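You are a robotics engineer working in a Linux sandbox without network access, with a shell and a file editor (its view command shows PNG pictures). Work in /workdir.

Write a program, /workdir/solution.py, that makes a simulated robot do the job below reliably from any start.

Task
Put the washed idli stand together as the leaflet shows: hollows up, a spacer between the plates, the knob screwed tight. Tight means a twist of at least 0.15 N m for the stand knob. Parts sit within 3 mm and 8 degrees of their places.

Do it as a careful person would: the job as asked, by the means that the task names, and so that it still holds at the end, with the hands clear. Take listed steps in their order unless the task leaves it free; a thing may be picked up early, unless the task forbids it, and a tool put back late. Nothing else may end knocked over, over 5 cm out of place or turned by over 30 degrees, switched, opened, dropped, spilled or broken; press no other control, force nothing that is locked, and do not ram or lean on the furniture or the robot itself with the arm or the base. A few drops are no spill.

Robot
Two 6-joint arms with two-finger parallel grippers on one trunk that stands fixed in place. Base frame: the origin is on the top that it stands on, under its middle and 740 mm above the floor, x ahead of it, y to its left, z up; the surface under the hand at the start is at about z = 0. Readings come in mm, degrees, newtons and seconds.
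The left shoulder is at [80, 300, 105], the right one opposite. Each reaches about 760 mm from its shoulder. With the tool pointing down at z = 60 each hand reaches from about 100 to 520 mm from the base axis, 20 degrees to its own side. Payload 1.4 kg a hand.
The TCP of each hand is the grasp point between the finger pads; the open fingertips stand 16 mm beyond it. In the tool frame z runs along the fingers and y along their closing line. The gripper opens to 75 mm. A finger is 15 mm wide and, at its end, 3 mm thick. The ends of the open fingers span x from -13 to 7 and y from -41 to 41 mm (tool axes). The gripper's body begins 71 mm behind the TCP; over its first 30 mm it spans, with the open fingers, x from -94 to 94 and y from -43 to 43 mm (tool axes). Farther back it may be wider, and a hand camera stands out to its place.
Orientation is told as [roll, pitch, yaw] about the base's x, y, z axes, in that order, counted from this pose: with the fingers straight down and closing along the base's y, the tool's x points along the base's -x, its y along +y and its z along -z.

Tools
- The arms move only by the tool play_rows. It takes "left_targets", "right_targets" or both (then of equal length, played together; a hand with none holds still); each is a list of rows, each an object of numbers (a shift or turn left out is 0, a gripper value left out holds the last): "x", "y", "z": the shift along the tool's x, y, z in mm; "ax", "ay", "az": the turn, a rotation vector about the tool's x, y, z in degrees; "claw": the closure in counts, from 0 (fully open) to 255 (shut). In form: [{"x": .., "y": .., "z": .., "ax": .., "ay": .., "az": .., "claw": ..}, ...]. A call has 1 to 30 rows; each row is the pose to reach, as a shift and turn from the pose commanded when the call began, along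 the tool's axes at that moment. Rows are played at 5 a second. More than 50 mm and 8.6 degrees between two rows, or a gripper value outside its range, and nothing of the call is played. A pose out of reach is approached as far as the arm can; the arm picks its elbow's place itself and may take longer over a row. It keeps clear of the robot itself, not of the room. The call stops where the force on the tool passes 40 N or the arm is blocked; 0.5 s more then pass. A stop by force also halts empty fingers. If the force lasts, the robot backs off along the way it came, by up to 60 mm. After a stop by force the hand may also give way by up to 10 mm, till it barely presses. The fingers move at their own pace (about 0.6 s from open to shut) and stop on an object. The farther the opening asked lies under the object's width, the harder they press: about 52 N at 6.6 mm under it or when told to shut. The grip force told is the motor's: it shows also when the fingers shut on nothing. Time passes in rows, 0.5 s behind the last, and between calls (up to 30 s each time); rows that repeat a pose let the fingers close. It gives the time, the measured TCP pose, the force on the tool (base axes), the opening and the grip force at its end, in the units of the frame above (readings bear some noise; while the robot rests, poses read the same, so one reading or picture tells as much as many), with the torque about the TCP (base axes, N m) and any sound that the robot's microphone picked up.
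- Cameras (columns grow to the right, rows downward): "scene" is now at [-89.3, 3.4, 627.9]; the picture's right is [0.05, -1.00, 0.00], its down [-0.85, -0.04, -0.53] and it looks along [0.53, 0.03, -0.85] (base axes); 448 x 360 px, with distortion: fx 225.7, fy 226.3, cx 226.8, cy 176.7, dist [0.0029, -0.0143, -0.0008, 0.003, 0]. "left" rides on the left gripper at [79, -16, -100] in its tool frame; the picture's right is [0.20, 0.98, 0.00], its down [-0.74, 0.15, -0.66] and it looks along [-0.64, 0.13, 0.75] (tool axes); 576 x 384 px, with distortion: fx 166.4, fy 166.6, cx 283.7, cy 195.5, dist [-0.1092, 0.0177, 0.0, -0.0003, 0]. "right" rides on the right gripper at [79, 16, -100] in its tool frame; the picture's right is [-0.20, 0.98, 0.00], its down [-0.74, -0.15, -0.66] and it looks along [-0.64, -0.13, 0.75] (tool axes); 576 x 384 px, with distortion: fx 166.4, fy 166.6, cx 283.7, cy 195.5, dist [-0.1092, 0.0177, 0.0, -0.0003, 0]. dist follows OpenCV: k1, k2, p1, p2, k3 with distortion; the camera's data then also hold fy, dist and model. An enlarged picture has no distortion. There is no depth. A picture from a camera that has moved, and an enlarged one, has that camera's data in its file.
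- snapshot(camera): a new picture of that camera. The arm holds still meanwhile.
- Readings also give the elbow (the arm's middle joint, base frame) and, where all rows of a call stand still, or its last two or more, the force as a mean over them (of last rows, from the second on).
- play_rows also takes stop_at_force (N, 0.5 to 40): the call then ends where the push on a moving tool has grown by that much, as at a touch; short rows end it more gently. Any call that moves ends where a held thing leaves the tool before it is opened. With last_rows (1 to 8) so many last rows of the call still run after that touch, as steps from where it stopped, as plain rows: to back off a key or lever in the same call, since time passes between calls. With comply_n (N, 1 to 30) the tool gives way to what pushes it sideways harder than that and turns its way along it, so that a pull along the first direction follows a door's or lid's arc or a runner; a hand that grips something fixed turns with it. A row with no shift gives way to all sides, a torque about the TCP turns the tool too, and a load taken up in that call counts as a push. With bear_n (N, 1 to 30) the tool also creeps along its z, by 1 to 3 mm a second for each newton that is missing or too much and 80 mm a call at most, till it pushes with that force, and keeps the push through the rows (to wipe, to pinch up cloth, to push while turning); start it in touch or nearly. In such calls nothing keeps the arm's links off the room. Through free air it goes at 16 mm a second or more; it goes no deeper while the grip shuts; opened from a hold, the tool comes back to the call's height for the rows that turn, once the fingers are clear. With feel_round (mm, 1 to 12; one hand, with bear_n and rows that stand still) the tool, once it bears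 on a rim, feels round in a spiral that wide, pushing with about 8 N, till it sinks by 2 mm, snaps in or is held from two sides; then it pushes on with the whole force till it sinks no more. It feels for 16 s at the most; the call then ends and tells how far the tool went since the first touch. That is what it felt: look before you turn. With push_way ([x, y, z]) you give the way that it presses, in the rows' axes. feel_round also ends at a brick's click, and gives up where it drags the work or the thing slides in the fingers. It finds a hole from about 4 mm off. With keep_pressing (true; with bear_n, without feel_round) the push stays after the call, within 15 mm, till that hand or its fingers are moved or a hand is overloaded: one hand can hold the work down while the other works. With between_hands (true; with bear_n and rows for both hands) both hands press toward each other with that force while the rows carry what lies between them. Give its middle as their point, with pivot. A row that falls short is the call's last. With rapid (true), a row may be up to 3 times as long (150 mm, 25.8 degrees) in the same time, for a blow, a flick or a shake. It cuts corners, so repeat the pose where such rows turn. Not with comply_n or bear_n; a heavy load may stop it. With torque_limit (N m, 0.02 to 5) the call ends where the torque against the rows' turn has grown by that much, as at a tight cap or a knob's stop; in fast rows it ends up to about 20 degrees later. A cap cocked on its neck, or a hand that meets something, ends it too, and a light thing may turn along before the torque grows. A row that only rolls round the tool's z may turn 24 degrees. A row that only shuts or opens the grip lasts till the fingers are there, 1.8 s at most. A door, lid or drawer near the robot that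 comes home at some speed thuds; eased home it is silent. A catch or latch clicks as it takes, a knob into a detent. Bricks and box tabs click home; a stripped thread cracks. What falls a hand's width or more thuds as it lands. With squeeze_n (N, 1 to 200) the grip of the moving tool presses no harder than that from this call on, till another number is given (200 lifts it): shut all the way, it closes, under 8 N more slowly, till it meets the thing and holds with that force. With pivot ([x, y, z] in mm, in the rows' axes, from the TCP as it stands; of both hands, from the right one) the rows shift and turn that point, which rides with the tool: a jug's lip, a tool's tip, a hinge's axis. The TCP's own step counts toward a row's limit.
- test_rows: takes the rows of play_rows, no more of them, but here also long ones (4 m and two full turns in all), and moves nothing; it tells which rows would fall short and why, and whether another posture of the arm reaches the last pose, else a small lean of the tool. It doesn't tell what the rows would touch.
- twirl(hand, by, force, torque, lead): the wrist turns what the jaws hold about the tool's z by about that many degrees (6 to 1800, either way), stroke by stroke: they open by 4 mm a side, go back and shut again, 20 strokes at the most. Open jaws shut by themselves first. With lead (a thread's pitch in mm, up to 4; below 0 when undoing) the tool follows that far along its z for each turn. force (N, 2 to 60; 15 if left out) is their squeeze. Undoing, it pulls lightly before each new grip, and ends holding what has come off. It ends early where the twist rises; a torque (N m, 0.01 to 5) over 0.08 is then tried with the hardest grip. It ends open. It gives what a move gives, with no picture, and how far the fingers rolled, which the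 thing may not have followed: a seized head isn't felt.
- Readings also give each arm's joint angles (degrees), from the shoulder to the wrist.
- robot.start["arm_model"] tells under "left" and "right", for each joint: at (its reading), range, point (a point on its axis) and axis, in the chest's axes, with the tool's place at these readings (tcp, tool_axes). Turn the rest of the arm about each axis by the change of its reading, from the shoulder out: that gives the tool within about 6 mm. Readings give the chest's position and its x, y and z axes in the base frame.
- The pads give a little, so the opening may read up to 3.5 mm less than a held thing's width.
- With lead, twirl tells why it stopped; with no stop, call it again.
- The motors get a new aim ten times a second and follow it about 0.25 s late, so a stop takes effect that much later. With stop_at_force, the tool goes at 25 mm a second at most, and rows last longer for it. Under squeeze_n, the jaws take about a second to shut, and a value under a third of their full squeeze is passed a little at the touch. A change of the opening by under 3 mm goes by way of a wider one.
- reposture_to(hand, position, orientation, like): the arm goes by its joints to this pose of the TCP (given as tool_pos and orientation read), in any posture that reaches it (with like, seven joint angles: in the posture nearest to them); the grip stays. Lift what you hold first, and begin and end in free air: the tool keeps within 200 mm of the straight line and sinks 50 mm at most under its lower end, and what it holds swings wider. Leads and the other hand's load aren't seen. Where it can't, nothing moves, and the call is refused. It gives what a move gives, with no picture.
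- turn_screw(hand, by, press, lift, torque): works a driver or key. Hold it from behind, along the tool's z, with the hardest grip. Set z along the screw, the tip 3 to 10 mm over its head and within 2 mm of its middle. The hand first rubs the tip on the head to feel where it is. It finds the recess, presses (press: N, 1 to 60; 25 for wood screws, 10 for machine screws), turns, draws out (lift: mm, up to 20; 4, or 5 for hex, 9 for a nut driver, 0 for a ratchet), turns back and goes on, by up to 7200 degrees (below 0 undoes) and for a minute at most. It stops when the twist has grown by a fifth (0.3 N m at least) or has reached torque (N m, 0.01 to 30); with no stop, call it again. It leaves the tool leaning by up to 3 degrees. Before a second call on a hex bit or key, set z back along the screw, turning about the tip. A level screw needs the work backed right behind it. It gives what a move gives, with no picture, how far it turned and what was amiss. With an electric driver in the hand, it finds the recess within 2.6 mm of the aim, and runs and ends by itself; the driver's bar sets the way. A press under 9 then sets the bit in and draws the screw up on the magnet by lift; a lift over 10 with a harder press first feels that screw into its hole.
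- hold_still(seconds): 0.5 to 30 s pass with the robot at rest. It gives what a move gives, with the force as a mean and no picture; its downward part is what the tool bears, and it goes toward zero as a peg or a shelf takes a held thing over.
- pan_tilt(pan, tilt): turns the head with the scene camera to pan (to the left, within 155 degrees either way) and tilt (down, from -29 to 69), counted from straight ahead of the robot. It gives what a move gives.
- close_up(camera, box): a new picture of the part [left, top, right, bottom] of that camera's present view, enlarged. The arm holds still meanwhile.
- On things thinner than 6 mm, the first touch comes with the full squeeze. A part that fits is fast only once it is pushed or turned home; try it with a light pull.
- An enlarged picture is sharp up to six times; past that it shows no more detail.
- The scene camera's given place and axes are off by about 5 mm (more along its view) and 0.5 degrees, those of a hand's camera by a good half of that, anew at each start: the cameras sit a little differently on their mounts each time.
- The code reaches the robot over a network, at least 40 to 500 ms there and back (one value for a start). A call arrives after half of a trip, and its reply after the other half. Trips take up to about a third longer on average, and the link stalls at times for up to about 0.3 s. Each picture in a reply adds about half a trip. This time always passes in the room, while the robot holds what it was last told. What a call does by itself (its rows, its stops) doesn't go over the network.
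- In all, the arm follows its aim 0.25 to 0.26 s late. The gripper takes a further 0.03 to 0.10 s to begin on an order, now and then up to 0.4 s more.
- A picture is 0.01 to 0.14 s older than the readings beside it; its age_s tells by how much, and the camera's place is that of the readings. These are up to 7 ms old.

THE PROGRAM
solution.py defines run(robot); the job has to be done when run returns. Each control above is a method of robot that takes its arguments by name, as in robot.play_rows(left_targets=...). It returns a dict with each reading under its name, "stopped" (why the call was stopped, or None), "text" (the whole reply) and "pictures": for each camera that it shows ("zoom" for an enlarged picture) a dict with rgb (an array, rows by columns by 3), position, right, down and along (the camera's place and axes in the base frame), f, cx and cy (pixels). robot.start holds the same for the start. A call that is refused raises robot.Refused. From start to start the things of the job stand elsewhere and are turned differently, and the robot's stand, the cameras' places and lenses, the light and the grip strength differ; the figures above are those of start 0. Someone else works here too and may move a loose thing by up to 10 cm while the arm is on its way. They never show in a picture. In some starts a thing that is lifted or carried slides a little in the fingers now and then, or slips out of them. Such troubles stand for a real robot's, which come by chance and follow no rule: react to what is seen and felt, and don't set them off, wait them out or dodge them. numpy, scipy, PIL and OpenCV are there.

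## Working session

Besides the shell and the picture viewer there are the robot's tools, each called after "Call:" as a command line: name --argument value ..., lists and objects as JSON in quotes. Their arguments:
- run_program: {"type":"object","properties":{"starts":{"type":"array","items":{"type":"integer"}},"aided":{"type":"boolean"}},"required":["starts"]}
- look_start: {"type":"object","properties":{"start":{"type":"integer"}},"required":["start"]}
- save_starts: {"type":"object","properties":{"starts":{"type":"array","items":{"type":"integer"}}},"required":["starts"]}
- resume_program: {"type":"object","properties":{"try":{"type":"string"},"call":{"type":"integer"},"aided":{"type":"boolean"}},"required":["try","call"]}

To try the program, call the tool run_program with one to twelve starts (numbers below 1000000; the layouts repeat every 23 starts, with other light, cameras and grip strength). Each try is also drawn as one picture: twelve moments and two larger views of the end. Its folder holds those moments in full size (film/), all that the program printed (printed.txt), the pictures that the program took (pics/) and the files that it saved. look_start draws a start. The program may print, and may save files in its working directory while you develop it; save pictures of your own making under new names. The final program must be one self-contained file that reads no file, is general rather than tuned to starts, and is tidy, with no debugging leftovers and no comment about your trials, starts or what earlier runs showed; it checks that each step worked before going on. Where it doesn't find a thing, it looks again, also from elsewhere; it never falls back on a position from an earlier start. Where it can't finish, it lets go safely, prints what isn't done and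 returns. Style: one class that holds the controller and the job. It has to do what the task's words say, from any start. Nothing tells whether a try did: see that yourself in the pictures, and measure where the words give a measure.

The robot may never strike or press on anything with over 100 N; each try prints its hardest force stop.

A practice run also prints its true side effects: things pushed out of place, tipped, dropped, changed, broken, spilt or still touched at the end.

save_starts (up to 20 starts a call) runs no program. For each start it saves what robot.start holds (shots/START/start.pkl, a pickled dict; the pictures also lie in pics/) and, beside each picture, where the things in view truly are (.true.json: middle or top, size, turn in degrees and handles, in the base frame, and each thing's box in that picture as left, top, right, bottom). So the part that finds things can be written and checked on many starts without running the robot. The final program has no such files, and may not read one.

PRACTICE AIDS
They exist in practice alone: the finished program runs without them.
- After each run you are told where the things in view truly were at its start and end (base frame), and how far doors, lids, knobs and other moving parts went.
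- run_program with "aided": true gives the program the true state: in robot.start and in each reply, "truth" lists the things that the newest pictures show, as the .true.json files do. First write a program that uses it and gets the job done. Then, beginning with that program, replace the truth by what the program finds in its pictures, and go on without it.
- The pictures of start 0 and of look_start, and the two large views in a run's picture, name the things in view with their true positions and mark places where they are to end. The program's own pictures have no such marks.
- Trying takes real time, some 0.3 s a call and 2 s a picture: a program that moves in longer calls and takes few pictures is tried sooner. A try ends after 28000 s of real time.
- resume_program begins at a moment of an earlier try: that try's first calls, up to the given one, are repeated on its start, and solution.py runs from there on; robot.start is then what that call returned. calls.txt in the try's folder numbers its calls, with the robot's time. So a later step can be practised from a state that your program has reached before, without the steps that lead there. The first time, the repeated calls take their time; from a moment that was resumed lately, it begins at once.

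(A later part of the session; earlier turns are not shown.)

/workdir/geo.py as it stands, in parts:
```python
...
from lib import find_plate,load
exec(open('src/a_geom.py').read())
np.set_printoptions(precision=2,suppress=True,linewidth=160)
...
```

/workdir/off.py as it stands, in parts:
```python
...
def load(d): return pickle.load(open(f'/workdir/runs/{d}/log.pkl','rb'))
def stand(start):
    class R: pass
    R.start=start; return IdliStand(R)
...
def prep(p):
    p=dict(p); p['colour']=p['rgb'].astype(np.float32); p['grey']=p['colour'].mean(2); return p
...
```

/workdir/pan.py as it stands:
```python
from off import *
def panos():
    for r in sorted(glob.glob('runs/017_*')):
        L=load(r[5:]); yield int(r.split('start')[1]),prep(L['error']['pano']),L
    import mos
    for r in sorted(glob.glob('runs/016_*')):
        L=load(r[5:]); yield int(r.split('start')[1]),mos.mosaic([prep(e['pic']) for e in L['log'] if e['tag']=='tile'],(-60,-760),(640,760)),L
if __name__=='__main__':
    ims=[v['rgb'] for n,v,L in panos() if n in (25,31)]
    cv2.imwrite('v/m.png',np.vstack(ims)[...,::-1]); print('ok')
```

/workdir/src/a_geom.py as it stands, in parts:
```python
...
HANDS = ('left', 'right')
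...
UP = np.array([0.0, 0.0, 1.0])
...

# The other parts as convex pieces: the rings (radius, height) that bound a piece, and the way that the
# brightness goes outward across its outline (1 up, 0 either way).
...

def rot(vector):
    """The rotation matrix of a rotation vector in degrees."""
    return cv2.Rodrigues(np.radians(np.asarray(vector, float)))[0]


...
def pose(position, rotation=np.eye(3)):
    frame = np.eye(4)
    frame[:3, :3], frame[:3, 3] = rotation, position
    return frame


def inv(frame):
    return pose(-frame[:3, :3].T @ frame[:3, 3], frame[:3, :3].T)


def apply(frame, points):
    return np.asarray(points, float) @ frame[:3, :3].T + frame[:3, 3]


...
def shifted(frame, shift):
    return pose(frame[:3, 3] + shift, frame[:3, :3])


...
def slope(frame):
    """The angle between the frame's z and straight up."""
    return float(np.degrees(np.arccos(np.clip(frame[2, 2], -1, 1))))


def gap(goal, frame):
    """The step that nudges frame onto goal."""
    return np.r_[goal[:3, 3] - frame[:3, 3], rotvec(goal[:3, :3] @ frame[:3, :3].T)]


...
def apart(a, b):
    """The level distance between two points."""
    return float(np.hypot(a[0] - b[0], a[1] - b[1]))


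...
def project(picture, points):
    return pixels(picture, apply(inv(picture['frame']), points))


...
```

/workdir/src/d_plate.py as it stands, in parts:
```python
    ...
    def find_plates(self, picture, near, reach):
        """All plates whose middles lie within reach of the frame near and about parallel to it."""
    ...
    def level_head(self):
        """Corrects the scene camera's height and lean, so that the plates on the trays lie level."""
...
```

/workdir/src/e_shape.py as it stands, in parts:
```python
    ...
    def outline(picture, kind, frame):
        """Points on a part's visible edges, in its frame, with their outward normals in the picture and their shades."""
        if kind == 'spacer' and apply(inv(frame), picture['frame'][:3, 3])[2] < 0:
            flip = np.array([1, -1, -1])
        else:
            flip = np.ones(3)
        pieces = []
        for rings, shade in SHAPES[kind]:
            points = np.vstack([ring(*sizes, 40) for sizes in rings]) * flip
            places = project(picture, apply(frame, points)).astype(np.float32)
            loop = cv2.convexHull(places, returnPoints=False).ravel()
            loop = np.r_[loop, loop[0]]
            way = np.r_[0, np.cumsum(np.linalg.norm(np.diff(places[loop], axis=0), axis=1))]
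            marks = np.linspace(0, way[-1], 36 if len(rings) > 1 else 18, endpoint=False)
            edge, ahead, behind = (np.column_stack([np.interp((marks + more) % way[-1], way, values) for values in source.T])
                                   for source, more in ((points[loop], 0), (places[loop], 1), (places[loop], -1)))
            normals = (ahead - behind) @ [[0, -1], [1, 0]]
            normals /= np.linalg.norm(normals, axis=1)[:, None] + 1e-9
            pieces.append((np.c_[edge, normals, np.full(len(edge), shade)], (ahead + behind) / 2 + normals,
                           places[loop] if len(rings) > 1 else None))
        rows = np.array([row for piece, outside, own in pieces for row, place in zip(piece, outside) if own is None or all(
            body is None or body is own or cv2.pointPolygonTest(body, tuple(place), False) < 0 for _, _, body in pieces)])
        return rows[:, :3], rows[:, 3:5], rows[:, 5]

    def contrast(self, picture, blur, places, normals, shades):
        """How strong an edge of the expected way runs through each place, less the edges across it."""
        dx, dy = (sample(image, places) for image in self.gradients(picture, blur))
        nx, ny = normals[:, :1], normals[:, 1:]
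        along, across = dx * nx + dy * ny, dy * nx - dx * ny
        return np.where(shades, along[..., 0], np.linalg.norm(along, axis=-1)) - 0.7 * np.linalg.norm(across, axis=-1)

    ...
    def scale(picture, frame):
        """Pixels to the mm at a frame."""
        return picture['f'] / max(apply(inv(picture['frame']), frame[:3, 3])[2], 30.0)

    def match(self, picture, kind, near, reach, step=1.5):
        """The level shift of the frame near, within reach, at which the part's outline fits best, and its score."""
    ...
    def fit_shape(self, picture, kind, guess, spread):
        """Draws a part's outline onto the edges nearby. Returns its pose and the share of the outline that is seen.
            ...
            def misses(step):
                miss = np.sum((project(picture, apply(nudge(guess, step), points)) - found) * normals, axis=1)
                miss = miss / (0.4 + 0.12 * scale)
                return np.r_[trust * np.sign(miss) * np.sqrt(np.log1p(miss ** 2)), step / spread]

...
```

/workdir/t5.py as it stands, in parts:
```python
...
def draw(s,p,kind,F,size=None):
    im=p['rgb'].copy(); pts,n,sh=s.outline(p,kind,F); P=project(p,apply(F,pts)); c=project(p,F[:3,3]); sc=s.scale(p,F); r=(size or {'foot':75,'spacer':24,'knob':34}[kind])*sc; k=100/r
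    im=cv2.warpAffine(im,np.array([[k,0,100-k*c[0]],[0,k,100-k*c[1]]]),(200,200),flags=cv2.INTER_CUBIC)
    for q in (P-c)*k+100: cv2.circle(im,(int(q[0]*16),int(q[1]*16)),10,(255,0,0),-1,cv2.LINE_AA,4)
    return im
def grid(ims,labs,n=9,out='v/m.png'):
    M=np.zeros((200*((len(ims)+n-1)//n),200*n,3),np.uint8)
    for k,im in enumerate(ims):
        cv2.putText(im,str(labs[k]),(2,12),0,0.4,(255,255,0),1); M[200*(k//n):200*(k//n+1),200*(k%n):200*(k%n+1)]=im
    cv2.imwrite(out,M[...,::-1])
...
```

View /workdir/v/m.png

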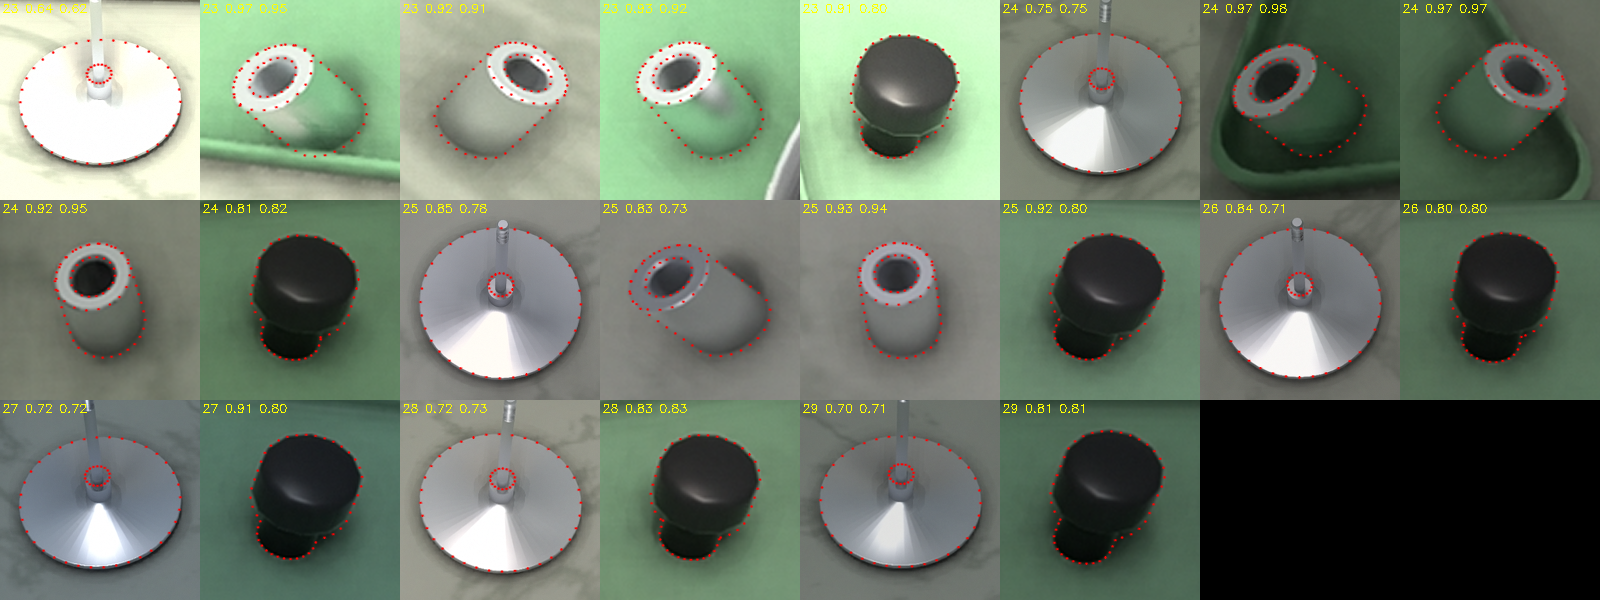

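```bash
cd /workdir && cat > t7.py <<'E'
from t5 import *
D={'foot':[],'spacer':[],'knob':[]}
for n,v,L in panos():
    s=stand(L['start']); T=L['error']['T']
    s.loose['plate']=s.find_plates(v,pose([300,0,17.7]),800)
    s.level_head(); tp=np.array([min((t['centre'] for t in T if 'plate' in t['name']),key=lambda c:apart(c,p[:3,3])) for p in s.loose['plate']],float)
    k=np.polyfit(tp@[1,1j,0],np.array([p[:3,3] for p in s.loose['plate']])@[1,1j,0],1)
    def mine(t): c=np.polyval(k,t['centre'][0]+1j*t['centre'][1]); return np.array([c.real,c.imag,0 if 'foot' in t['name'] else t['centre'][2]-.4*('knob' in t['name'])])
    es=[e for e in L['log'] if e['tag']!='tile']; ts=[t for t in T if any(x in t['name'] for x in D)]
    for e,t in zip(es,ts):
        kind=[x for x in D if x in t['name']][0]; p=dict(e['pic']); p['frame']=p['told']@s.head_error
        if t['tilt']<20: D[kind].append((p,mine(t)))
pickle.dump(D,open('zooms.pkl','wb'))
# ring evidence maps (radius x height) for far and near halves
ims=[]
for kind,rs,zs in (('foot',np.arange(56,64,.25),np.arange(-2,14,.25)),('foot',np.arange(2,14,.25),np.arange(12,36,.25)),('foot',np.arange(1,7,.25),np.arange(124,138,.25))):
  for half in (1,-1):
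    E=np.zeros((len(zs),len(rs)))
    for p,c in D[kind]:
        p=prep(p); a=np.linspace(0,2*np.pi,60,endpoint=False); d=np.c_[np.cos(a),np.sin(a),0*a]; u=(c-p['frame'][:3,3])*[1,1,0]; d=d[half*d@u/np.linalg.norm(u)>-0.0]
        P=c+rs[None,:,None,None]*d+zs[:,None,None,None]*UP; pl=project(p,P).reshape(-1,len(d),2)
        t=project(p,c+rs.mean()*d+zs.mean()*UP+np.cross(UP,d)*.01)-project(p,c+rs.mean()*d+zs.mean()*UP); nn=t@[[0,-1],[1,0]]; nn/=np.linalg.norm(nn,axis=1)[:,None]
        E+=np.tanh(s.contrast(p,1.0,pl,nn,np.zeros(len(d)))/.2).mean(1).reshape(E.shape)
    E/=len(D[kind]); i,j=np.unravel_index(E.argmax(),E.shape); print(kind,half,rs[j],zs[i],E.max(), 'z profile',[(float(z),round(float(e),2)) for z,e in zip(zs[::4],E[::4,j])])
E
python3 t7.py
```

```text
foot 1 59.75 8.25 0.6829426024977344 z profile [(-2.0, 0.05), (-1.0, 0.06), (0.0, 0.07), (1.0, 0.08), (2.0, 0.1), (3.0, 0.12), (4.0, 0.17), (5.0, 0.25), (6.0, 0.4), (7.0, 0.58), (8.0, 0.68), (9.0, 0.62), (10.0, 0.42), (11.0, 0.25), (12.0, 0.19), (13.0, 0.16)]
foot -1 59.75 7.5 0.9569462828827985 z profile [(-2.0, 0.61), (-1.0, 0.63), (0.0, 0.64), (1.0, 0.66), (2.0, 0.66), (3.0, 0.64), (4.0, 0.74), (5.0, 0.89), (6.0, 0.94), (7.0, 0.95), (8.0, 0.96), (9.0, 0.94), (10.0, 0.87), (11.0, 0.74), (12.0, 0.59), (13.0, 0.46)]
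foot 1 9.25 28.75 0.36473008359681713 z profile [(12.0, 0.05), (13.0, 0.07), (14.0, 0.07), (15.0, 0.08), (16.0, 0.09), (17.0, 0.11), (18.0, 0.13), (19.0, 0.15), (20.0, 0.15), (21.0, 0.16), (22.0, 0.16), (23.0, 0.17), (24.0, 0.19), (25.0, 0.21), (26.0, 0.25), (27.0, 0.3), (28.0, 0.35), (29.0, 0.36), (30.0, 0.31), (31.0, 0.21), (32.0, 0.11), (33.0, 0.05), (34.0, 0.02), (35.0, 0.01)]
foot -1 3.75 28.75 0.4787364856782346 z profile [(12.0, 0.16), (13.0, 0.17), (14.0, 0.16), (15.0, 0.16), (16.0, 0.15), (17.0, 0.13), (18.0, 0.12), (19.0, 0.13), (20.0, 0.16), (21.0, 0.23), (22.0, 0.31), (23.0, 0.34), (24.0, 0.32), (25.0, 0.27), (26.0, 0.27), (27.0, 0.34), (28.0, 0.44), (29.0, 0.47), (30.0, 0.33), (31.0, 0.18), (32.0, 0.25), (33.0, 0.35), (34.0, 0.4), (35.0, 0.38)]
foot 1 2.75 130.5 0.6524562086250643 z profile [(124.0, 0.08), (125.0, -0.01), (126.0, -0.03), (127.0, -0.01), (128.0, 0.12), (129.0, 0.37), (130.0, 0.6), (131.0, 0.63), (132.0, 0.38), (133.0, 0.14), (134.0, 0.07), (135.0, 0.04), (136.0, 0.02), (137.0, 0.02)]
foot -1 2.75 130.25 0.6718744935077787 z profile [(124.0, 0.04), (125.0, -0.02), (126.0, -0.05), (127.0, 0.09), (128.0, 0.31), (129.0, 0.5), (130.0, 0.66), (131.0, 0.57), (132.0, 0.26), (133.0, 0.05), (134.0, -0.04), (135.0, -0.02), (136.0, 0.03), (137.0, 0.05)]
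```

```bash
cd /workdir && python3 - <<'E'
s=open('src/a_geom.py').read()
a=s.index('# The other parts as convex'); b=s.index('\n\ndef rot(vector)')
s=s[:a]+'''# The other parts as convex pieces: the rings (radius, height) that bound a piece, the number of points taken on
# its outline, and whether it is known to be darker inside. SHARP is the contrast that counts as a clear edge.
SHAPES = {'foot': [([(59.8, 8)], 48, False), ([(9, 29)], 8, False), ([(2.75, 130.5)], 8, False)],
          'spacer': [([(9, -12), (9, 11.5)], 36, False), ([(8.7, 12)], 18, False), ([(5.2, 12)], 18, True)],
          'knob': [([(15, -1.5), (16.7, 1), (16.7, 14.5), (12, 17.5), (6, 19)], 44, True),
                   ([(10, -19.5), (10, -1.5)], 28, True)]}
SHARP = {'foot': 0.06, 'spacer': 0.06, 'knob': 0.25}
'''+s[b:]
open('src/a_geom.py','w').write(s)
s=open('src/e_shape.py').read()
s=s.replace('for rings, shade in SHAPES','for rings, count, shade in SHAPES').replace('36 if len(rings) > 1 else 18','count')
open('src/e_shape.py','w').write(s)
E
cat > t8.py <<'E'
from t5 import *
ims=[];labs=[]
want=sys.argv[1]
for r in ('010_start1','010_start2','010_start3','010_start5'):
    L=load(r); s=stand(L['start']); k=L['error']['k']
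    for e in L['log']:
        if not e['tag'].startswith(want) or e['cam']=='scene' or 'near' not in e: continue
        kind=want; p=prep(e['pic']); near=e['near']; held=e['held'][e['cam']] is not None
        ts=[t for t in e['truth'] if kind in t['name']]
        def mine(t): c=np.polyval(k,t['centre'][0]+1j*t['centre'][1]); return np.array([c.real,c.imag,t['centre'][2]-.4*('knob' in t['name'])])
        m=min((mine(t) for t in ts),key=lambda c:np.linalg.norm(c-near[:3,3]),default=near[:3,3])
        F,sc=s.match(p,kind,near,9,1.); a=8 if held else .3
        F,q=s.fit_shape(p,kind,F,np.array([3,3,3,a,a,.01]))
        d=F[:3,3]-m; ray=m-p['frame'][:3,3]; ray/=np.linalg.norm(ray)
        print(r[-1],e['n'],e['tag'],int(held),'%.2f %.2f'%(sc,q),d,'depth %.1f slope %.1f'%(d@ray,slope(F)),apply(inv(e['tool'][e['cam']]),F[:3,3]))
        ims.append(draw(s,p,kind,F)); labs.append('%s %d %.2f'%(r[-1],e['n'],q))
grid(ims[:45],labs,9)
E
python3 t8.py spacer | awk 'NR<=52'
```

```text
1 93 spacer:pick 0 0.96 0.80 [-0.6   0.7   1.42] depth -1.7 slope 0.5 [25.51  0.43 57.19]
1 99 spacer:pick 0 0.92 0.92 [ 1.35 -2.08 -0.38] depth 2.2 slope 0.5 [ 2.42 -0.05 17.4 ]
1 102 spacer:pick 1 0.73 0.73 [ 0.9  -1.5   0.45] depth 1.1 slope 1.3 [ 3.08 -0.13 15.69]
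1 104 spacer:thread 1 0.80 0.79 [-1.4   0.41  0.38] depth -1.0 slope 2.8 [ 3.56 -0.41 14.98]
1 108 spacer:thread 1 0.73 0.84 [-1.34  0.62  0.99] depth -1.2 slope 2.4 [ 3.52 -0.34 15.36]
1 117 spacer:thread 1 0.62 0.73 [-0.93  0.77  0.18] depth -0.4 slope 2.6 [ 3.11 -0.57 15.3 ]
1 123 spacer:thread 1 0.45 0.52 [-0.12  1.8  -0.85] depth 1.3 slope 1.6 [ 2.81 -1.26 16.66]
1 129 spacer:seated 0 0.53 0.51 [ 0.35  1.49 -1.92] depth 2.2 slope 0.3 [ 39.74  -3.53 112.99]
1 171 spacer:pick 0 0.99 0.79 [-0.91 -0.46  0.4 ] depth -0.8 slope 0.6 [23.33  1.33 58.69]
1 176 spacer:pick 0 0.94 0.93 [ 0.18  0.88 -0.7 ] depth 1.1 slope 0.5 [ 3.59 -0.44 16.87]
1 179 spacer:pick 1 0.71 0.76 [ 0.41 -0.17 -0.68] depth 0.4 slope 2.4 [ 4.2   0.03 16.07]
1 181 spacer:thread 1 0.79 0.81 [-0.66 -0.48  1.93] depth -1.2 slope 3.1 [ 3.96  0.05 16.22]
1 184 spacer:thread 1 0.76 0.84 [-0.15 -0.55  2.15] depth -1.0 slope 2.4 [ 3.96  0.33 16.16]
1 193 spacer:thread 1 0.69 0.81 [-0.12 -0.18  1.7 ] depth -1.0 slope 2.5 [ 4.18  0.73 16.05]
1 198 spacer:thread 1 0.41 0.50 [ 1.86 -3.61 -2.73] depth 4.8 slope 8.9 [ 3.22  0.85 20.99]
1 204 spacer:seated 0 0.51 0.61 [ 0.24 -1.68 -0.99] depth 1.6 slope 0.3 [38.68  0.16 91.8 ]
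2 90 spacer:pick 0 0.97 0.91 [-0.9  -0.51  1.08] depth -1.1 slope 0.3 [20.7  -3.02 56.68]
2 98 spacer:pick 0 0.92 0.92 [-0.01  0.18  0.65] depth -0.5 slope 0.3 [ 5.43 -0.16 15.09]
2 101 spacer:pick 1 0.72 0.84 [ 0.92 -1.34 -0.36] depth 1.4 slope 2.0 [ 3.85 -0.43 16.33]
2 103 spacer:thread 1 0.63 0.77 [-0.29 -1.24  0.48] depth 0.4 slope 0.7 [ 3.94 -0.51 16.04]
2 107 spacer:thread 1 0.62 0.70 [ 0.37 -0.64  0.26] depth 0.4 slope 1.7 [ 4.04 -0.32 16.17]
2 113 spacer:thread 1 0.66 0.80 [-0.41 -0.81  0.55] depth 0.0 slope 0.7 [ 4.12 -0.24 16.37]
2 119 spacer:thread 1 0.41 0.51 [ 0.45 -1.4  -0.11] depth 1.2 slope 1.3 [ 3.97 -0.17 17.1 ]
2 124 spacer:seated 0 0.55 0.55 [ 0.76 -1.87 -3.04] depth 3.6 slope 0.4 [ 43.83  -1.08 119.09]
2 166 spacer:pick 0 0.96 0.72 [-1.13 -0.38  1.73] depth -1.8 slope 0.3 [25.23  2.94 55.89]
2 171 spacer:pick 0 0.92 0.94 [ 0.93  2.52 -0.4 ] depth 2.4 slope 0.4 [ 2.8   0.94 18.24]
2 174 spacer:pick 1 0.78 0.80 [-0.31  1.77  0.88] depth 0.7 slope 1.6 [ 2.82  0.06 16.19]
2 176 spacer:thread 1 0.75 0.76 [-0.09 -0.95  0.01] depth 0.6 slope 1.4 [ 2.75 -0.46 16.2 ]
2 179 spacer:thread 1 0.74 0.79 [ 0.12 -0.38 -0.12] depth 0.4 slope 1.6 [ 2.72 -0.21 16.22]
2 185 spacer:thread 1 0.67 0.78 [ 0.93 -0.81 -0.44] depth 1.2 slope 2.2 [ 2.17 -0.51 16.93]
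2 190 spacer:thread 1 0.41 0.40 [-0.09 -1.7   0.14] depth 1.0 slope 2.0 [ 2.74 -0.5  16.74]
2 194 spacer:seated 0 0.57 0.62 [ 1.21 -2.01 -2.28] depth 3.2 slope 0.3 [33.6   1.42 94.53]
3 93 spacer:pick 0 0.96 0.80 [-0.89  0.86  1.48] depth -1.9 slope 0.3 [23.88 -3.65 58.45]
3 100 spacer:pick 0 0.86 0.94 [ 1.58 -1.65 -0.39] depth 2.1 slope 0.5 [ 2.18  0.28 17.66]
3 103 spacer:pick 1 0.78 0.77 [1.27 0.26 0.36] depth 0.2 slope 1.9 [ 3.29  0.5  16.3 ]
3 105 spacer:thread 1 0.68 0.76 [-0.   -0.5   0.25] depth -0.5 slope 0.8 [ 3.23  1.23 15.99]
3 109 spacer:thread 1 0.65 0.77 [ 1.53 -0.76  0.61] depth -0.2 slope 0.7 [ 3.11  0.31 16.16]
3 114 spacer:thread 1 0.65 0.78 [0.6  0.49 0.17] depth 0.5 slope 1.0 [ 2.81  0.17 16.66]
3 120 spacer:thread 1 0.38 0.50 [ 0.85  1.31 -1.  ] depth 1.9 slope 1.7 [ 2.24  0.25 17.04]
3 126 spacer:seated 0 0.63 0.65 [-1.24 -2.38  3.18] depth -4.1 slope 0.3 [ 44.51  -1.62 107.58]
3 168 spacer:pick 0 0.97 0.74 [-1.44 -0.31  0.93] depth -1.5 slope 0.4 [24.42 -5.31 57.38]
3 175 spacer:pick 0 0.92 0.88 [-1.03  0.51  0.44] depth -1.2 slope 0.2 [ 5.31  0.36 15.5 ]
3 178 spacer:pick 1 0.77 0.85 [ 0.56 -0.08  0.38] depth 0.2 slope 1.9 [ 4.27 -0.31 16.12]
3 180 spacer:thread 1 0.62 0.72 [ 0.67 -0.68  0.6 ] depth 0.4 slope 0.8 [ 4.27  0.16 17.02]
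3 183 spacer:thread 1 0.62 0.76 [ 0.55 -0.33  0.25] depth 0.3 slope 0.3 [ 4.08 -0.04 17.09]
3 188 spacer:thread 1 0.64 0.80 [ 1.04 -0.52  0.22] depth 0.6 slope 0.4 [ 4.28  0.16 16.92]
3 193 spacer:thread 1 0.43 0.42 [ 1.32 -1.68 -0.68] depth 2.1 slope 0.9 [ 3.79 -0.05 18.5 ]
3 197 spacer:seated 0 0.51 0.61 [ 1.68 -0.84 -2.15] depth 2.6 slope 0.4 [36.6   0.64 95.07]
3 236 spacer:pick 0 0.16 0.04 [21.81 59.57  0.85] depth 15.4 slope 0.0 [14.9  -4.86 58.24]
3 244 spacer:pick 0 0.34 0.24 [23.87 69.74 -1.94] depth 25.5 slope 0.2 [-6.05 -8.46 22.96]
5 85 spacer:pick 0 0.92 0.78 [-0.99  0.26  0.79] depth -1.1 slope 0.5 [22.66 -1.46 57.61]
5 92 spacer:pick 0 0.96 0.96 [ 1.01 -1.35 -0.4 ] depth 1.6 slope 0.5 [ 2.04 -0.1  16.24]
```

View /workdir/v/m.png

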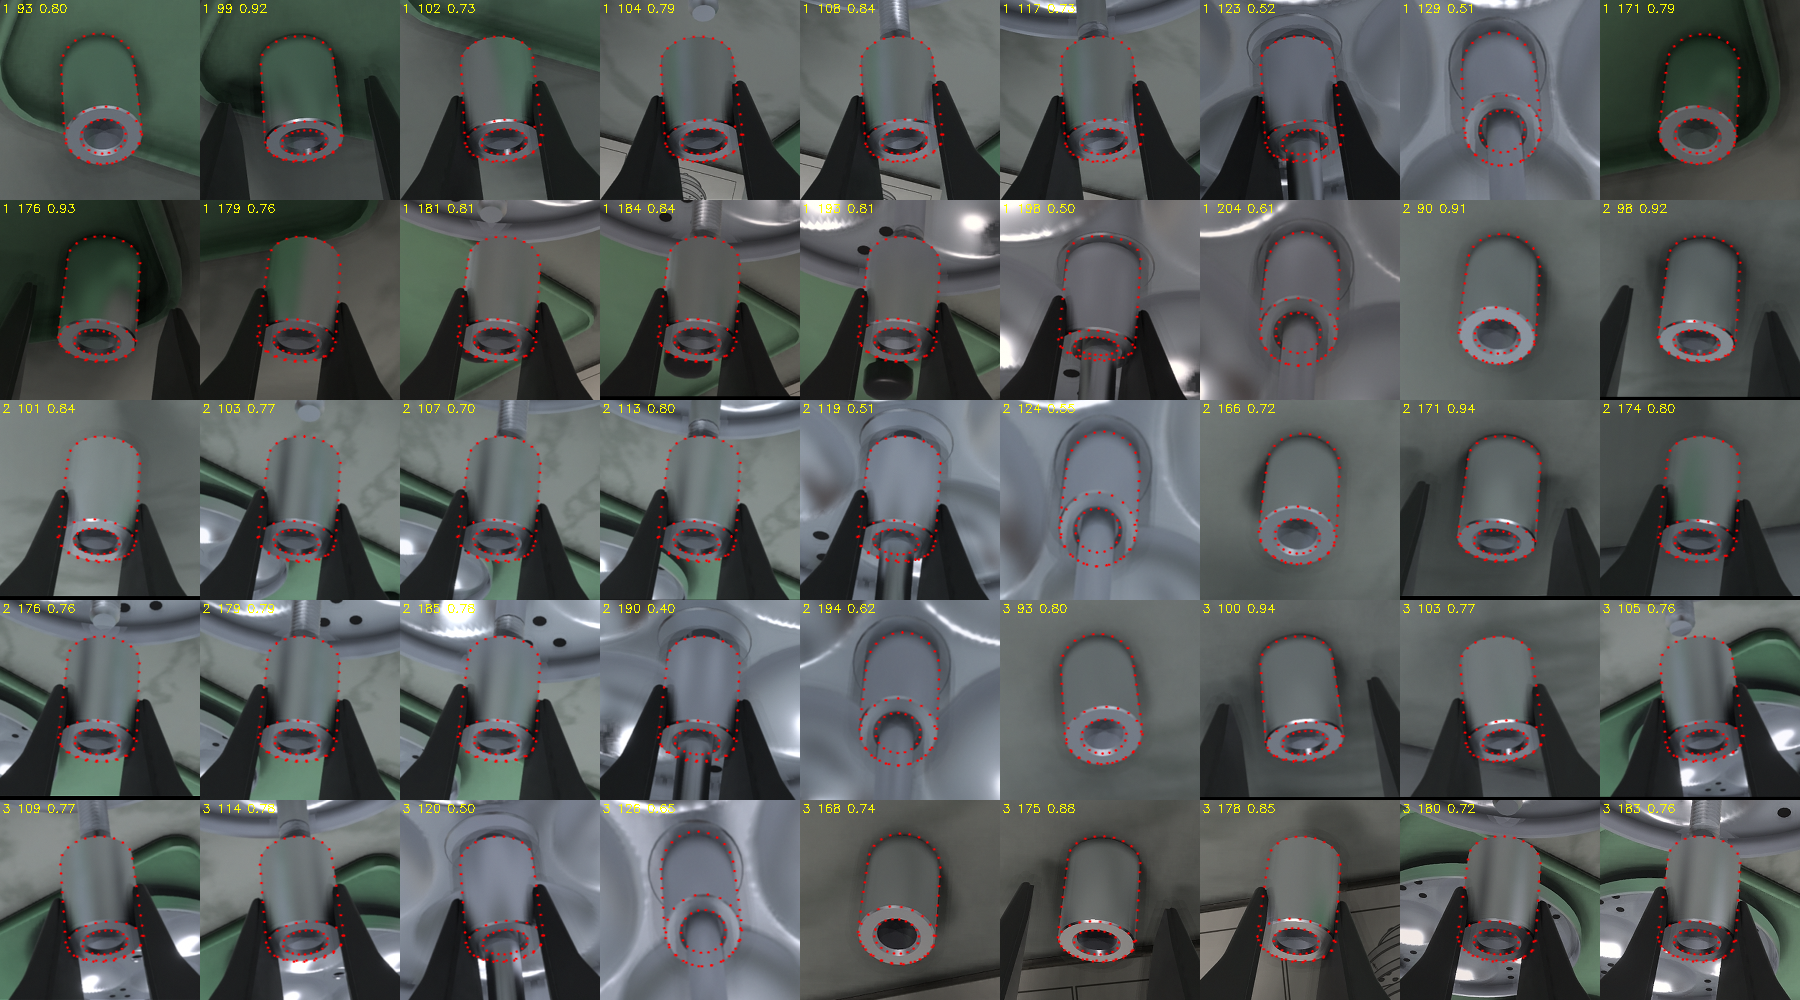

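```bash
cd /workdir && cat > t9.py <<'E'
from t5 import *
import off
want=sys.argv[1]; data=[]
for r in ('010_start1','010_start2','010_start3','010_start5'):
    L=load(r); s=stand(L['start']); k=L['error']['k']
    for e in L['log']:
        if not e['tag'].startswith(want) or e['cam']=='scene' or 'near' not in e: continue
        kind=want; p=prep(e['pic']); near=e['near']; held=e['held'][e['cam']] is not None
        ts=[t for t in e['truth'] if kind in t['name']]
        def mine(t): c=np.polyval(k,t['centre'][0]+1j*t['centre'][1]); return np.array([c.real,c.imag,t['centre'][2]-.4*('knob' in t['name'])])
        m=min((mine(t) for t in ts),key=lambda c:np.linalg.norm(c-near[:3,3]),default=near[:3,3])
        if np.linalg.norm(m-near[:3,3])>10: continue
        z=apply(inv(e['tool'][e['cam']]),m)[2]
        g='seated' if 'seated' in e['tag'] else ('held' if m[2]>138 or 'pick' in e['tag'] else 'rod') if held else 'pre' if z>35 else 'grasp'
        data.append((g,p,near,m,held))
V={'spacer':[off.SHAPES['spacer'],
 [([(8.5,-12),(9,-11.5),(9,11.5),(8.5,12)],36,False),([(8.5,12)],18,False),([(5.2,12)],18,True)],
 [([(8.5,-12),(9,-11.5),(9,11.5),(8.5,12)],48,False),([(8.5,12)],18,False),([(5.0,11.8)],12,True)],
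 [([(8.5,-12),(9,-11.5),(9,11.5),(8.5,12)],48,False),([(8.7,11.8)],18,False),([(5.3,12)],12,True)]],
 'knob':[off.SHAPES['knob']]}
for v in V[want]:
    off.SHAPES[want]=v; R={}; ims=[];labs=[]
    for g,p,near,m,held in data:
        F,sc=s.match(p,kind,near,9,1.); a=8 if held else .3
        F,q=s.fit_shape(p,kind,F,np.array([4,4,4,a,a,.01])); ray=m-p['frame'][:3,3]; ray/=np.linalg.norm(ray)
        R.setdefault(g,[]).append([(F[:3,3]-m)@ray,q,slope(F)]); ims.append(draw(s,p,kind,F)); labs.append('%s %.2f'%(g,q))
    print(' | '.join('%s d %.1f+-%.1f q %.2f min %.2f sl %.1f'%(g,np.mean(r,0)[0],np.std(r,0)[0],np.mean(r,0)[1],np.min(r,0)[1],np.mean(r,0)[2]) for g,r in R.items()))
grid(ims[:27],labs,9)
E
python3 t9.py spacer; python3 t9.py knob
```

```text
pre d -1.4+-0.5 q 0.80 min 0.72 sl 0.4 | grasp d 0.9+-1.3 q 0.93 min 0.88 sl 0.4 | held d 1.0+-2.7 q 0.76 min 0.52 sl 1.9 | rod d 2.1+-3.4 q 0.64 min 0.28 sl 2.6 | seated d 1.7+-2.3 q 0.56 min 0.40 sl 0.4
pre d -3.2+-0.5 q 0.75 min 0.67 sl 0.3 | grasp d 0.9+-0.6 q 0.95 min 0.91 sl 0.4 | held d -0.1+-2.7 q 0.75 min 0.47 sl 1.7 | rod d 1.6+-4.1 q 0.63 min 0.37 sl 2.6 | seated d 0.4+-1.9 q 0.56 min 0.40 sl 0.4
pre d -2.9+-0.8 q 0.82 min 0.73 sl 0.3 | grasp d 1.0+-0.6 q 0.93 min 0.90 sl 0.4 | held d 2.1+-3.9 q 0.70 min 0.58 sl 2.5 | rod d -0.1+-5.1 q 0.57 min 0.32 sl 3.1 | seated d 0.7+-1.9 q 0.56 min 0.49 sl 0.3
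pre d -2.9+-0.7 q 0.85 min 0.79 sl 0.2 | grasp d 0.7+-1.1 q 0.94 min 0.86 sl 0.2 | held d 1.7+-3.7 q 0.72 min 0.54 sl 2.4 | rod d 0.8+-3.8 q 0.63 min 0.34 sl 2.8 | seated d 1.3+-1.1 q 0.63 min 0.54 sl 0.2
pre d 1.0+-0.0 q 0.58 min 0.58 sl 0.2 | grasp d -0.4+-0.0 q 0.40 min 0.40 sl 0.1 | held d -0.0+-0.1 q 0.59 min 0.54 sl 5.2
```

View /workdir/v/m.png

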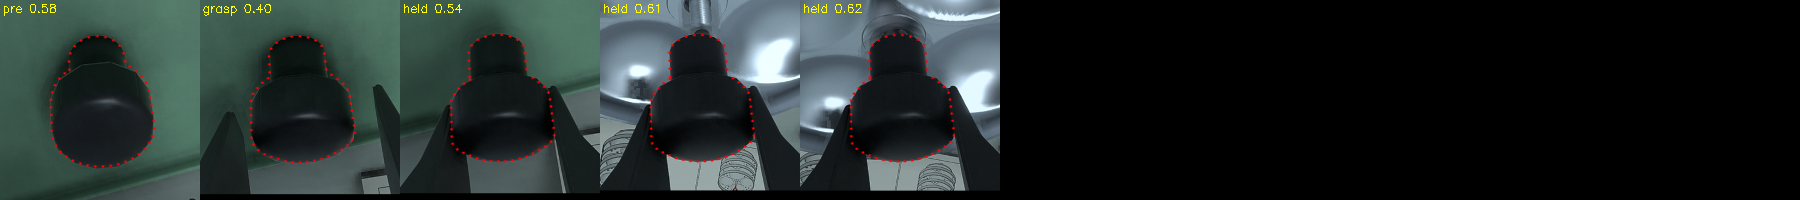

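```bash
cd /workdir && python3 t8.py spacer | awk 'NR>52' | cut -c1-130; sed -i 's/grid(ims\[:45\],labs,9)/grid(ims[-18:],labs[-18:],9)/' t8.py; python3 t8.py spacer >/dev/null && echo done
```

```text
5 95 spacer:pick 1 0.77 0.79 [0.71 0.41 0.4 ] depth -0.2 slope 2.4 [ 3.32 -0.41 15.25]
5 97 spacer:thread 1 0.82 0.85 [ 0.24  0.68 -0.44] depth 0.7 slope 1.9 [ 3.58 -0.01 15.46]
5 101 spacer:thread 1 0.77 0.87 [-0.09  0.17  0.1 ] depth -0.0 slope 1.9 [ 3.44  0.38 15.09]
5 106 spacer:thread 1 0.76 0.84 [ 0.65  0.53 -0.92] depth 1.2 slope 2.3 [ 3.53  0.34 15.3 ]
5 112 spacer:thread 1 0.52 0.50 [ 1.39  0.39 -0.76] depth 1.5 slope 2.4 [ 2.88 -0.17 15.95]
5 118 spacer:seated 0 0.61 0.57 [ 0.9   0.54 -2.82] depth 3.0 slope 0.4 [ 43.9    0.77 115.48]
5 159 spacer:pick 0 0.97 0.80 [-0.85 -1.88  0.67] depth -1.9 slope 0.4 [24.78  0.67 59.68]
5 164 spacer:pick 0 0.98 0.97 [ 0.54  0.37 -0.81] depth 0.9 slope 0.4 [ 3.62 -0.68 17.19]
5 167 spacer:pick 1 0.68 0.78 [ 0.24 -0.13 -0.28] depth 0.1 slope 1.5 [ 3.94 -0.03 16.78]
5 169 spacer:thread 1 0.72 0.82 [ 0.9  -1.34  2.84] depth -0.2 slope 1.3 [ 4.23 -0.03 15.94]
5 172 spacer:thread 1 0.66 0.74 [ 1.62 -1.15  2.37] depth 0.3 slope 2.7 [ 4.17 -0.13 16.11]
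5 181 spacer:thread 1 0.63 0.72 [ 2.65 -0.86  2.99] depth 0.3 slope 2.5 [ 4.25 -0.19 16.35]
5 186 spacer:thread 1 0.32 0.28 [3.18 0.53 1.15] depth 0.7 slope 2.2 [ 6.04  1.75 17.99]
5 192 spacer:seated 0 0.52 0.54 [ 2.7  -2.2   0.22] depth 1.9 slope 0.3 [33.43 -1.   90.93]
5 234 spacer:pick 0 0.97 0.82 [-0.22 -1.78  1.26] depth -0.4 slope 0.6 [21.74 -5.69 59.95]
5 241 spacer:pick 0 0.94 0.92 [ 3.02 -2.17  0.3 ] depth 3.0 slope 0.5 [ 1.01  0.68 16.25]
5 244 spacer:pick 1 0.77 0.55 [ 6.6  -4.58 -2.97] depth 8.3 slope 4.0 [-2.54  0.65 21.41]
5 246 spacer:thread 1 0.70 0.51 [ 5.79 -5.5  -1.44] depth 7.5 slope 2.7 [-2.89  0.8  21.46]
5 249 spacer:thread 1 0.67 0.78 [ 2.34 -1.74  3.19] depth 0.6 slope 1.6 [ 1.15  0.07 15.72]
5 254 spacer:thread 1 0.68 0.84 [ 2.13 -1.69  3.02] depth 0.6 slope 2.4 [ 0.94 -0.06 15.66]
5 257 spacer:thread 1 0.43 0.67 [ 8.96 -7.61 -3.15] depth 11.5 slope 5.2 [-4.29  1.55 24.51]
5 263 spacer:seated 0 0.54 0.40 [ 2.65 -1.98  1.26] depth 1.2 slope 0.4 [25.79  0.05 66.44]
done
```

```bash
cd /workdir
python3 - <<'E'
s=open('src/e_shape.py').read()
s=s.replace("return np.r_[trust * np.sign(miss) * np.sqrt(np.log1p(miss ** 2)), step / spread]","return np.r_[0.2 * trust * np.sign(miss) * np.sqrt(np.log1p(miss ** 2)), step / spread]")
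s+='''    def find_shape(self, picture, kind, near, reach, held=False):
        """The pose of a part that should be within reach of the frame near, and how well its outline fits there."""
        ray = near[:3, 3] - picture['frame'][:3, 3]
        ray /= np.linalg.norm(ray)
        level = self.match(picture, kind, near, reach, step=1.0)[0]
        if held:
            level = shifted(level, ray * (ray @ (near - level)[:3, 3]))
            starts = [near] + [shifted(level, depth * ray) for depth in (-4, 0, 4)]
            spread = [2, 2, 2, 4, 4, 4]
        else:
            starts = [level]
            spread = [5, 5, 1] + [0.2 if slope(near) < 10 else 8] * 3
        return max((self.fit_shape(picture, kind, start, np.array(spread)) for start in starts),
                   key=lambda fit: fit[1] - 0.01 * np.linalg.norm(gap(fit[0], near)[:3]))

'''
open('src/e_shape.py','w').write(s)
s=open('src/a_geom.py').read()
s=s.replace("""'spacer': [([(9, -12), (9, 11.5)], 36, False), ([(8.7, 12)], 18, False), ([(5.2, 12)], 18, True)],""","""'spacer': [([(8.5, -12), (9, -11.5), (9, 11.5), (8.5, 12)], 36, False),
                     ([(8.6, 12)], 18, False), ([(5.2, 12)], 18, True)],""")
open('src/a_geom.py','w').write(s)
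E
cat > t9.py <<'E'
from t5 import *
import off
for want in ('spacer','knob'):
  R={}
  for r in ('010_start1','010_start2','010_start3','010_start5'):
    L=load(r); s=stand(L['start']); k=L['error']['k']
    for e in L['log']:
        if not e['tag'].startswith(want) or 'near' not in e: continue
        kind=want; p=prep(e['pic']); near=e['near']; held=e['cam']!='scene' and e['held'][e['cam']] is not None
        ts=[t for t in e['truth'] if kind in t['name']]
        def mine(t): c=np.polyval(k,t['centre'][0]+1j*t['centre'][1]); return np.array([c.real,c.imag,t['centre'][2]-.4*('knob' in t['name'])])
        m=min((mine(t) for t in ts),key=lambda c:np.linalg.norm(c-near[:3,3]),default=near[:3,3])
        if np.linalg.norm(m-near[:3,3])>10: continue
        z=apply(inv(e['tool'][e['cam']]),m)[2] if e['cam']!='scene' else 0
        g='seated'+e['cam'][0] if 'seated' in e['tag'] else ('held' if m[2]>130 or 'pick' in e['tag'] else 'rod') if held else 'pre' if z>35 else 'grasp'
        t0=time.time(); F,q=s.find_shape(p,kind,near,9,held); ray=m-p['frame'][:3,3]; ray/=np.linalg.norm(ray)
        R.setdefault(g,[]).append([(F[:3,3]-m)@ray,q,slope(F),time.time()-t0])
    # seats without a spacer
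    for e in L['log']:
        if want=='spacer' and e['tag']=='plate:seated' and e['cam']=='scene':
            p=prep(e['pic']); P=s.find_plates(p,e['stack'][-1],30)[0]
            F,q=s.find_shape(p,'spacer',pose(P[:3,3]+[0,0,12]),2); R.setdefault('empty',[]).append([0,q,0,0])
  for g,r in R.items(): print(want,g,len(r),'d %.1f+-%.1f q %.2f (%.2f..%.2f) sl %.1f t %.2f'%(np.mean(r,0)[0],np.std(r,0)[0],np.mean(r,0)[1],np.min(r,0)[1],np.max(r,0)[1],np.mean(r,0)[2],np.mean(r,0)[3]))
E
python3 t9.py
cat > t10.py <<'E'
from t5 import *
ims=[];labs=[]
for n,v,L in panos():
    if n not in (23,25,31): continue
    s=stand(L['start']); t0=time.time(); c=[]
    for x in range(10,520,48):
        for y in range(-600,600,48):
            c.append(max((s.match(v,'spacer',pose([x,y,10],rot([0,0,a])@rot([0,90,0])),24,2.) for a in range(0,180,15)),key=lambda e:e[1]))
    c.sort(key=lambda e:-e[1]); out=[]
    for F,sc in c:
        if all(apart(F[:3,3],G[:3,3])>15 for G,_ in out): out.append((F,sc))
        if len(out)>=9: break
    print(n,time.time()-t0)
    for F,sc in out:
        G,q=s.find_shape(v,'spacer',F,3); ims.append(draw(s,v,'spacer',G,36)); labs.append('%.2f %.2f %d %d'%(sc,q,F[0,3],F[1,3]))
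grid(ims,labs,9)
E
python3 t10.py
```

```text
spacer pre 9 d -0.3+-0.5 q 0.78 (0.70..0.89) sl 0.0 t 0.06
spacer grasp 9 d 0.9+-0.9 q 0.94 (0.90..0.97) sl 0.0 t 0.04
spacer held 35 d -0.4+-0.5 q 0.80 (0.70..0.88) sl 0.7 t 0.19
spacer rod 10 d 0.5+-1.4 q 0.54 (0.39..0.79) sl 0.9 t 0.21
spacer seatedr 3 d 0.6+-0.3 q 0.57 (0.56..0.59) sl 0.0 t 0.05
spacer seateds 9 d 0.1+-1.1 q 0.53 (0.38..0.67) sl 0.0 t 0.05
spacer seatedl 6 d 1.6+-1.0 q 0.54 (0.39..0.61) sl 0.0 t 0.04
spacer empty 12 d 0.0+-0.0 q 0.21 (0.11..0.35) sl 0.0 t 0.00
knob pre 1 d -0.3+-0.0 q 0.58 (0.58..0.58) sl 0.0 t 0.04
knob grasp 1 d 0.0+-0.0 q 0.42 (0.42..0.42) sl 0.0 t 0.04
knob held 3 d 2.3+-2.0 q 0.59 (0.55..0.62) sl 0.9 t 0.13
23 18.30119490623474
25 17.59662175178528
31 16.60829448699951
```

View /workdir/v/m.png

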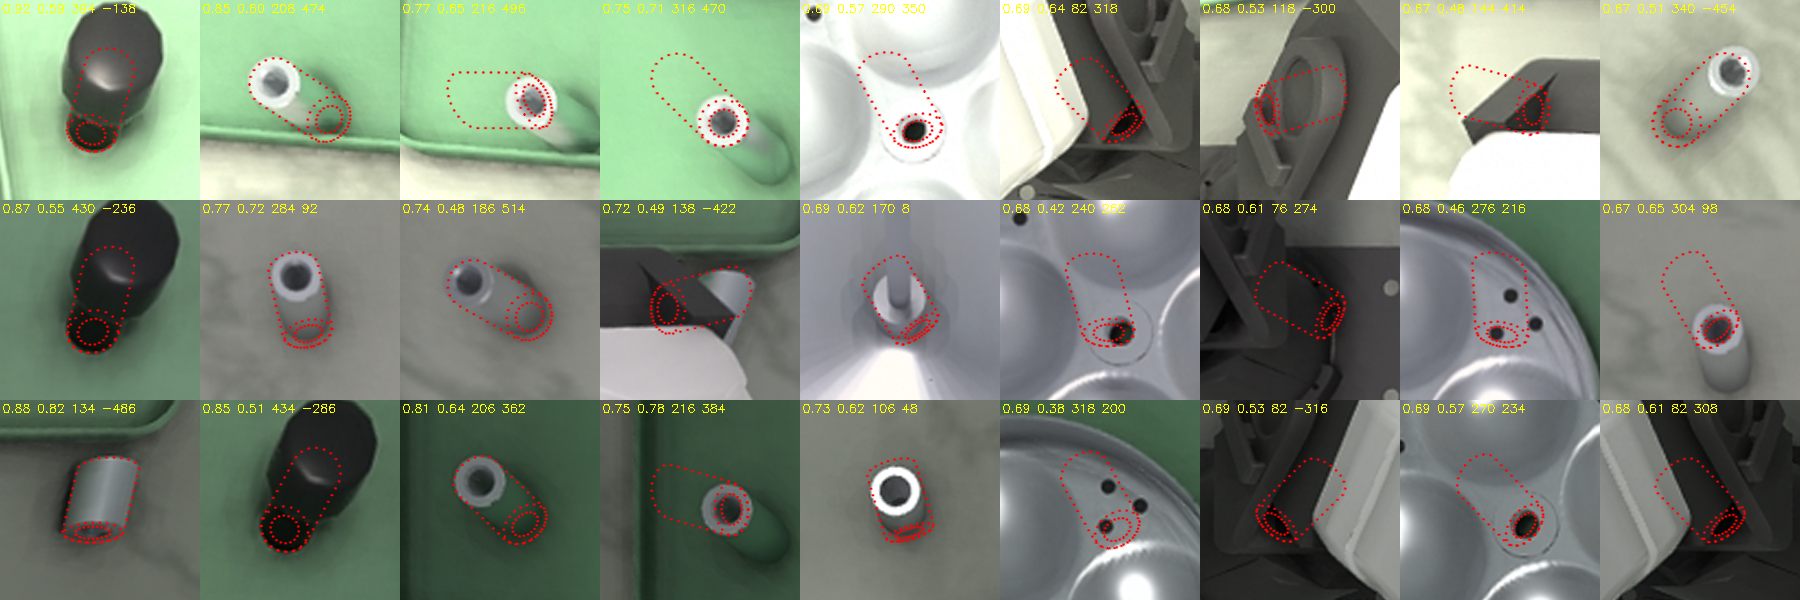

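```bash
cd /workdir
cat > t11.py <<'E'
from t5 import *
ims=[];labs=[]
for r in ('010_start1','010_start2','010_start3','010_start5'):
    L=load(r); s=stand(L['start'])
    for e in L['log']:
        if e['tag']=='plate:thread' and e['cam']=='scene':
            h=[h for h in HANDS if e['held'][h]][0]; P=e['tool'][h]@e['held'][h][1]
            if not 115<P[2,3]<145: continue
            p=prep(e['pic']); c=project(p,np.r_[e['foot'][:2],130.]); k=100/(18*s.scale(p,P))
            ims.append(cv2.warpAffine(p['rgb'],np.array([[k,0,100-k*c[0]],[0,k,100-k*c[1]]]),(200,200),flags=cv2.INTER_CUBIC)); labs.append('%s z%.0f'%(r[-1],P[2,3]))
grid(ims[:27],labs,9); print(len(ims))
E
python3 t11.py
```

```text
25
```

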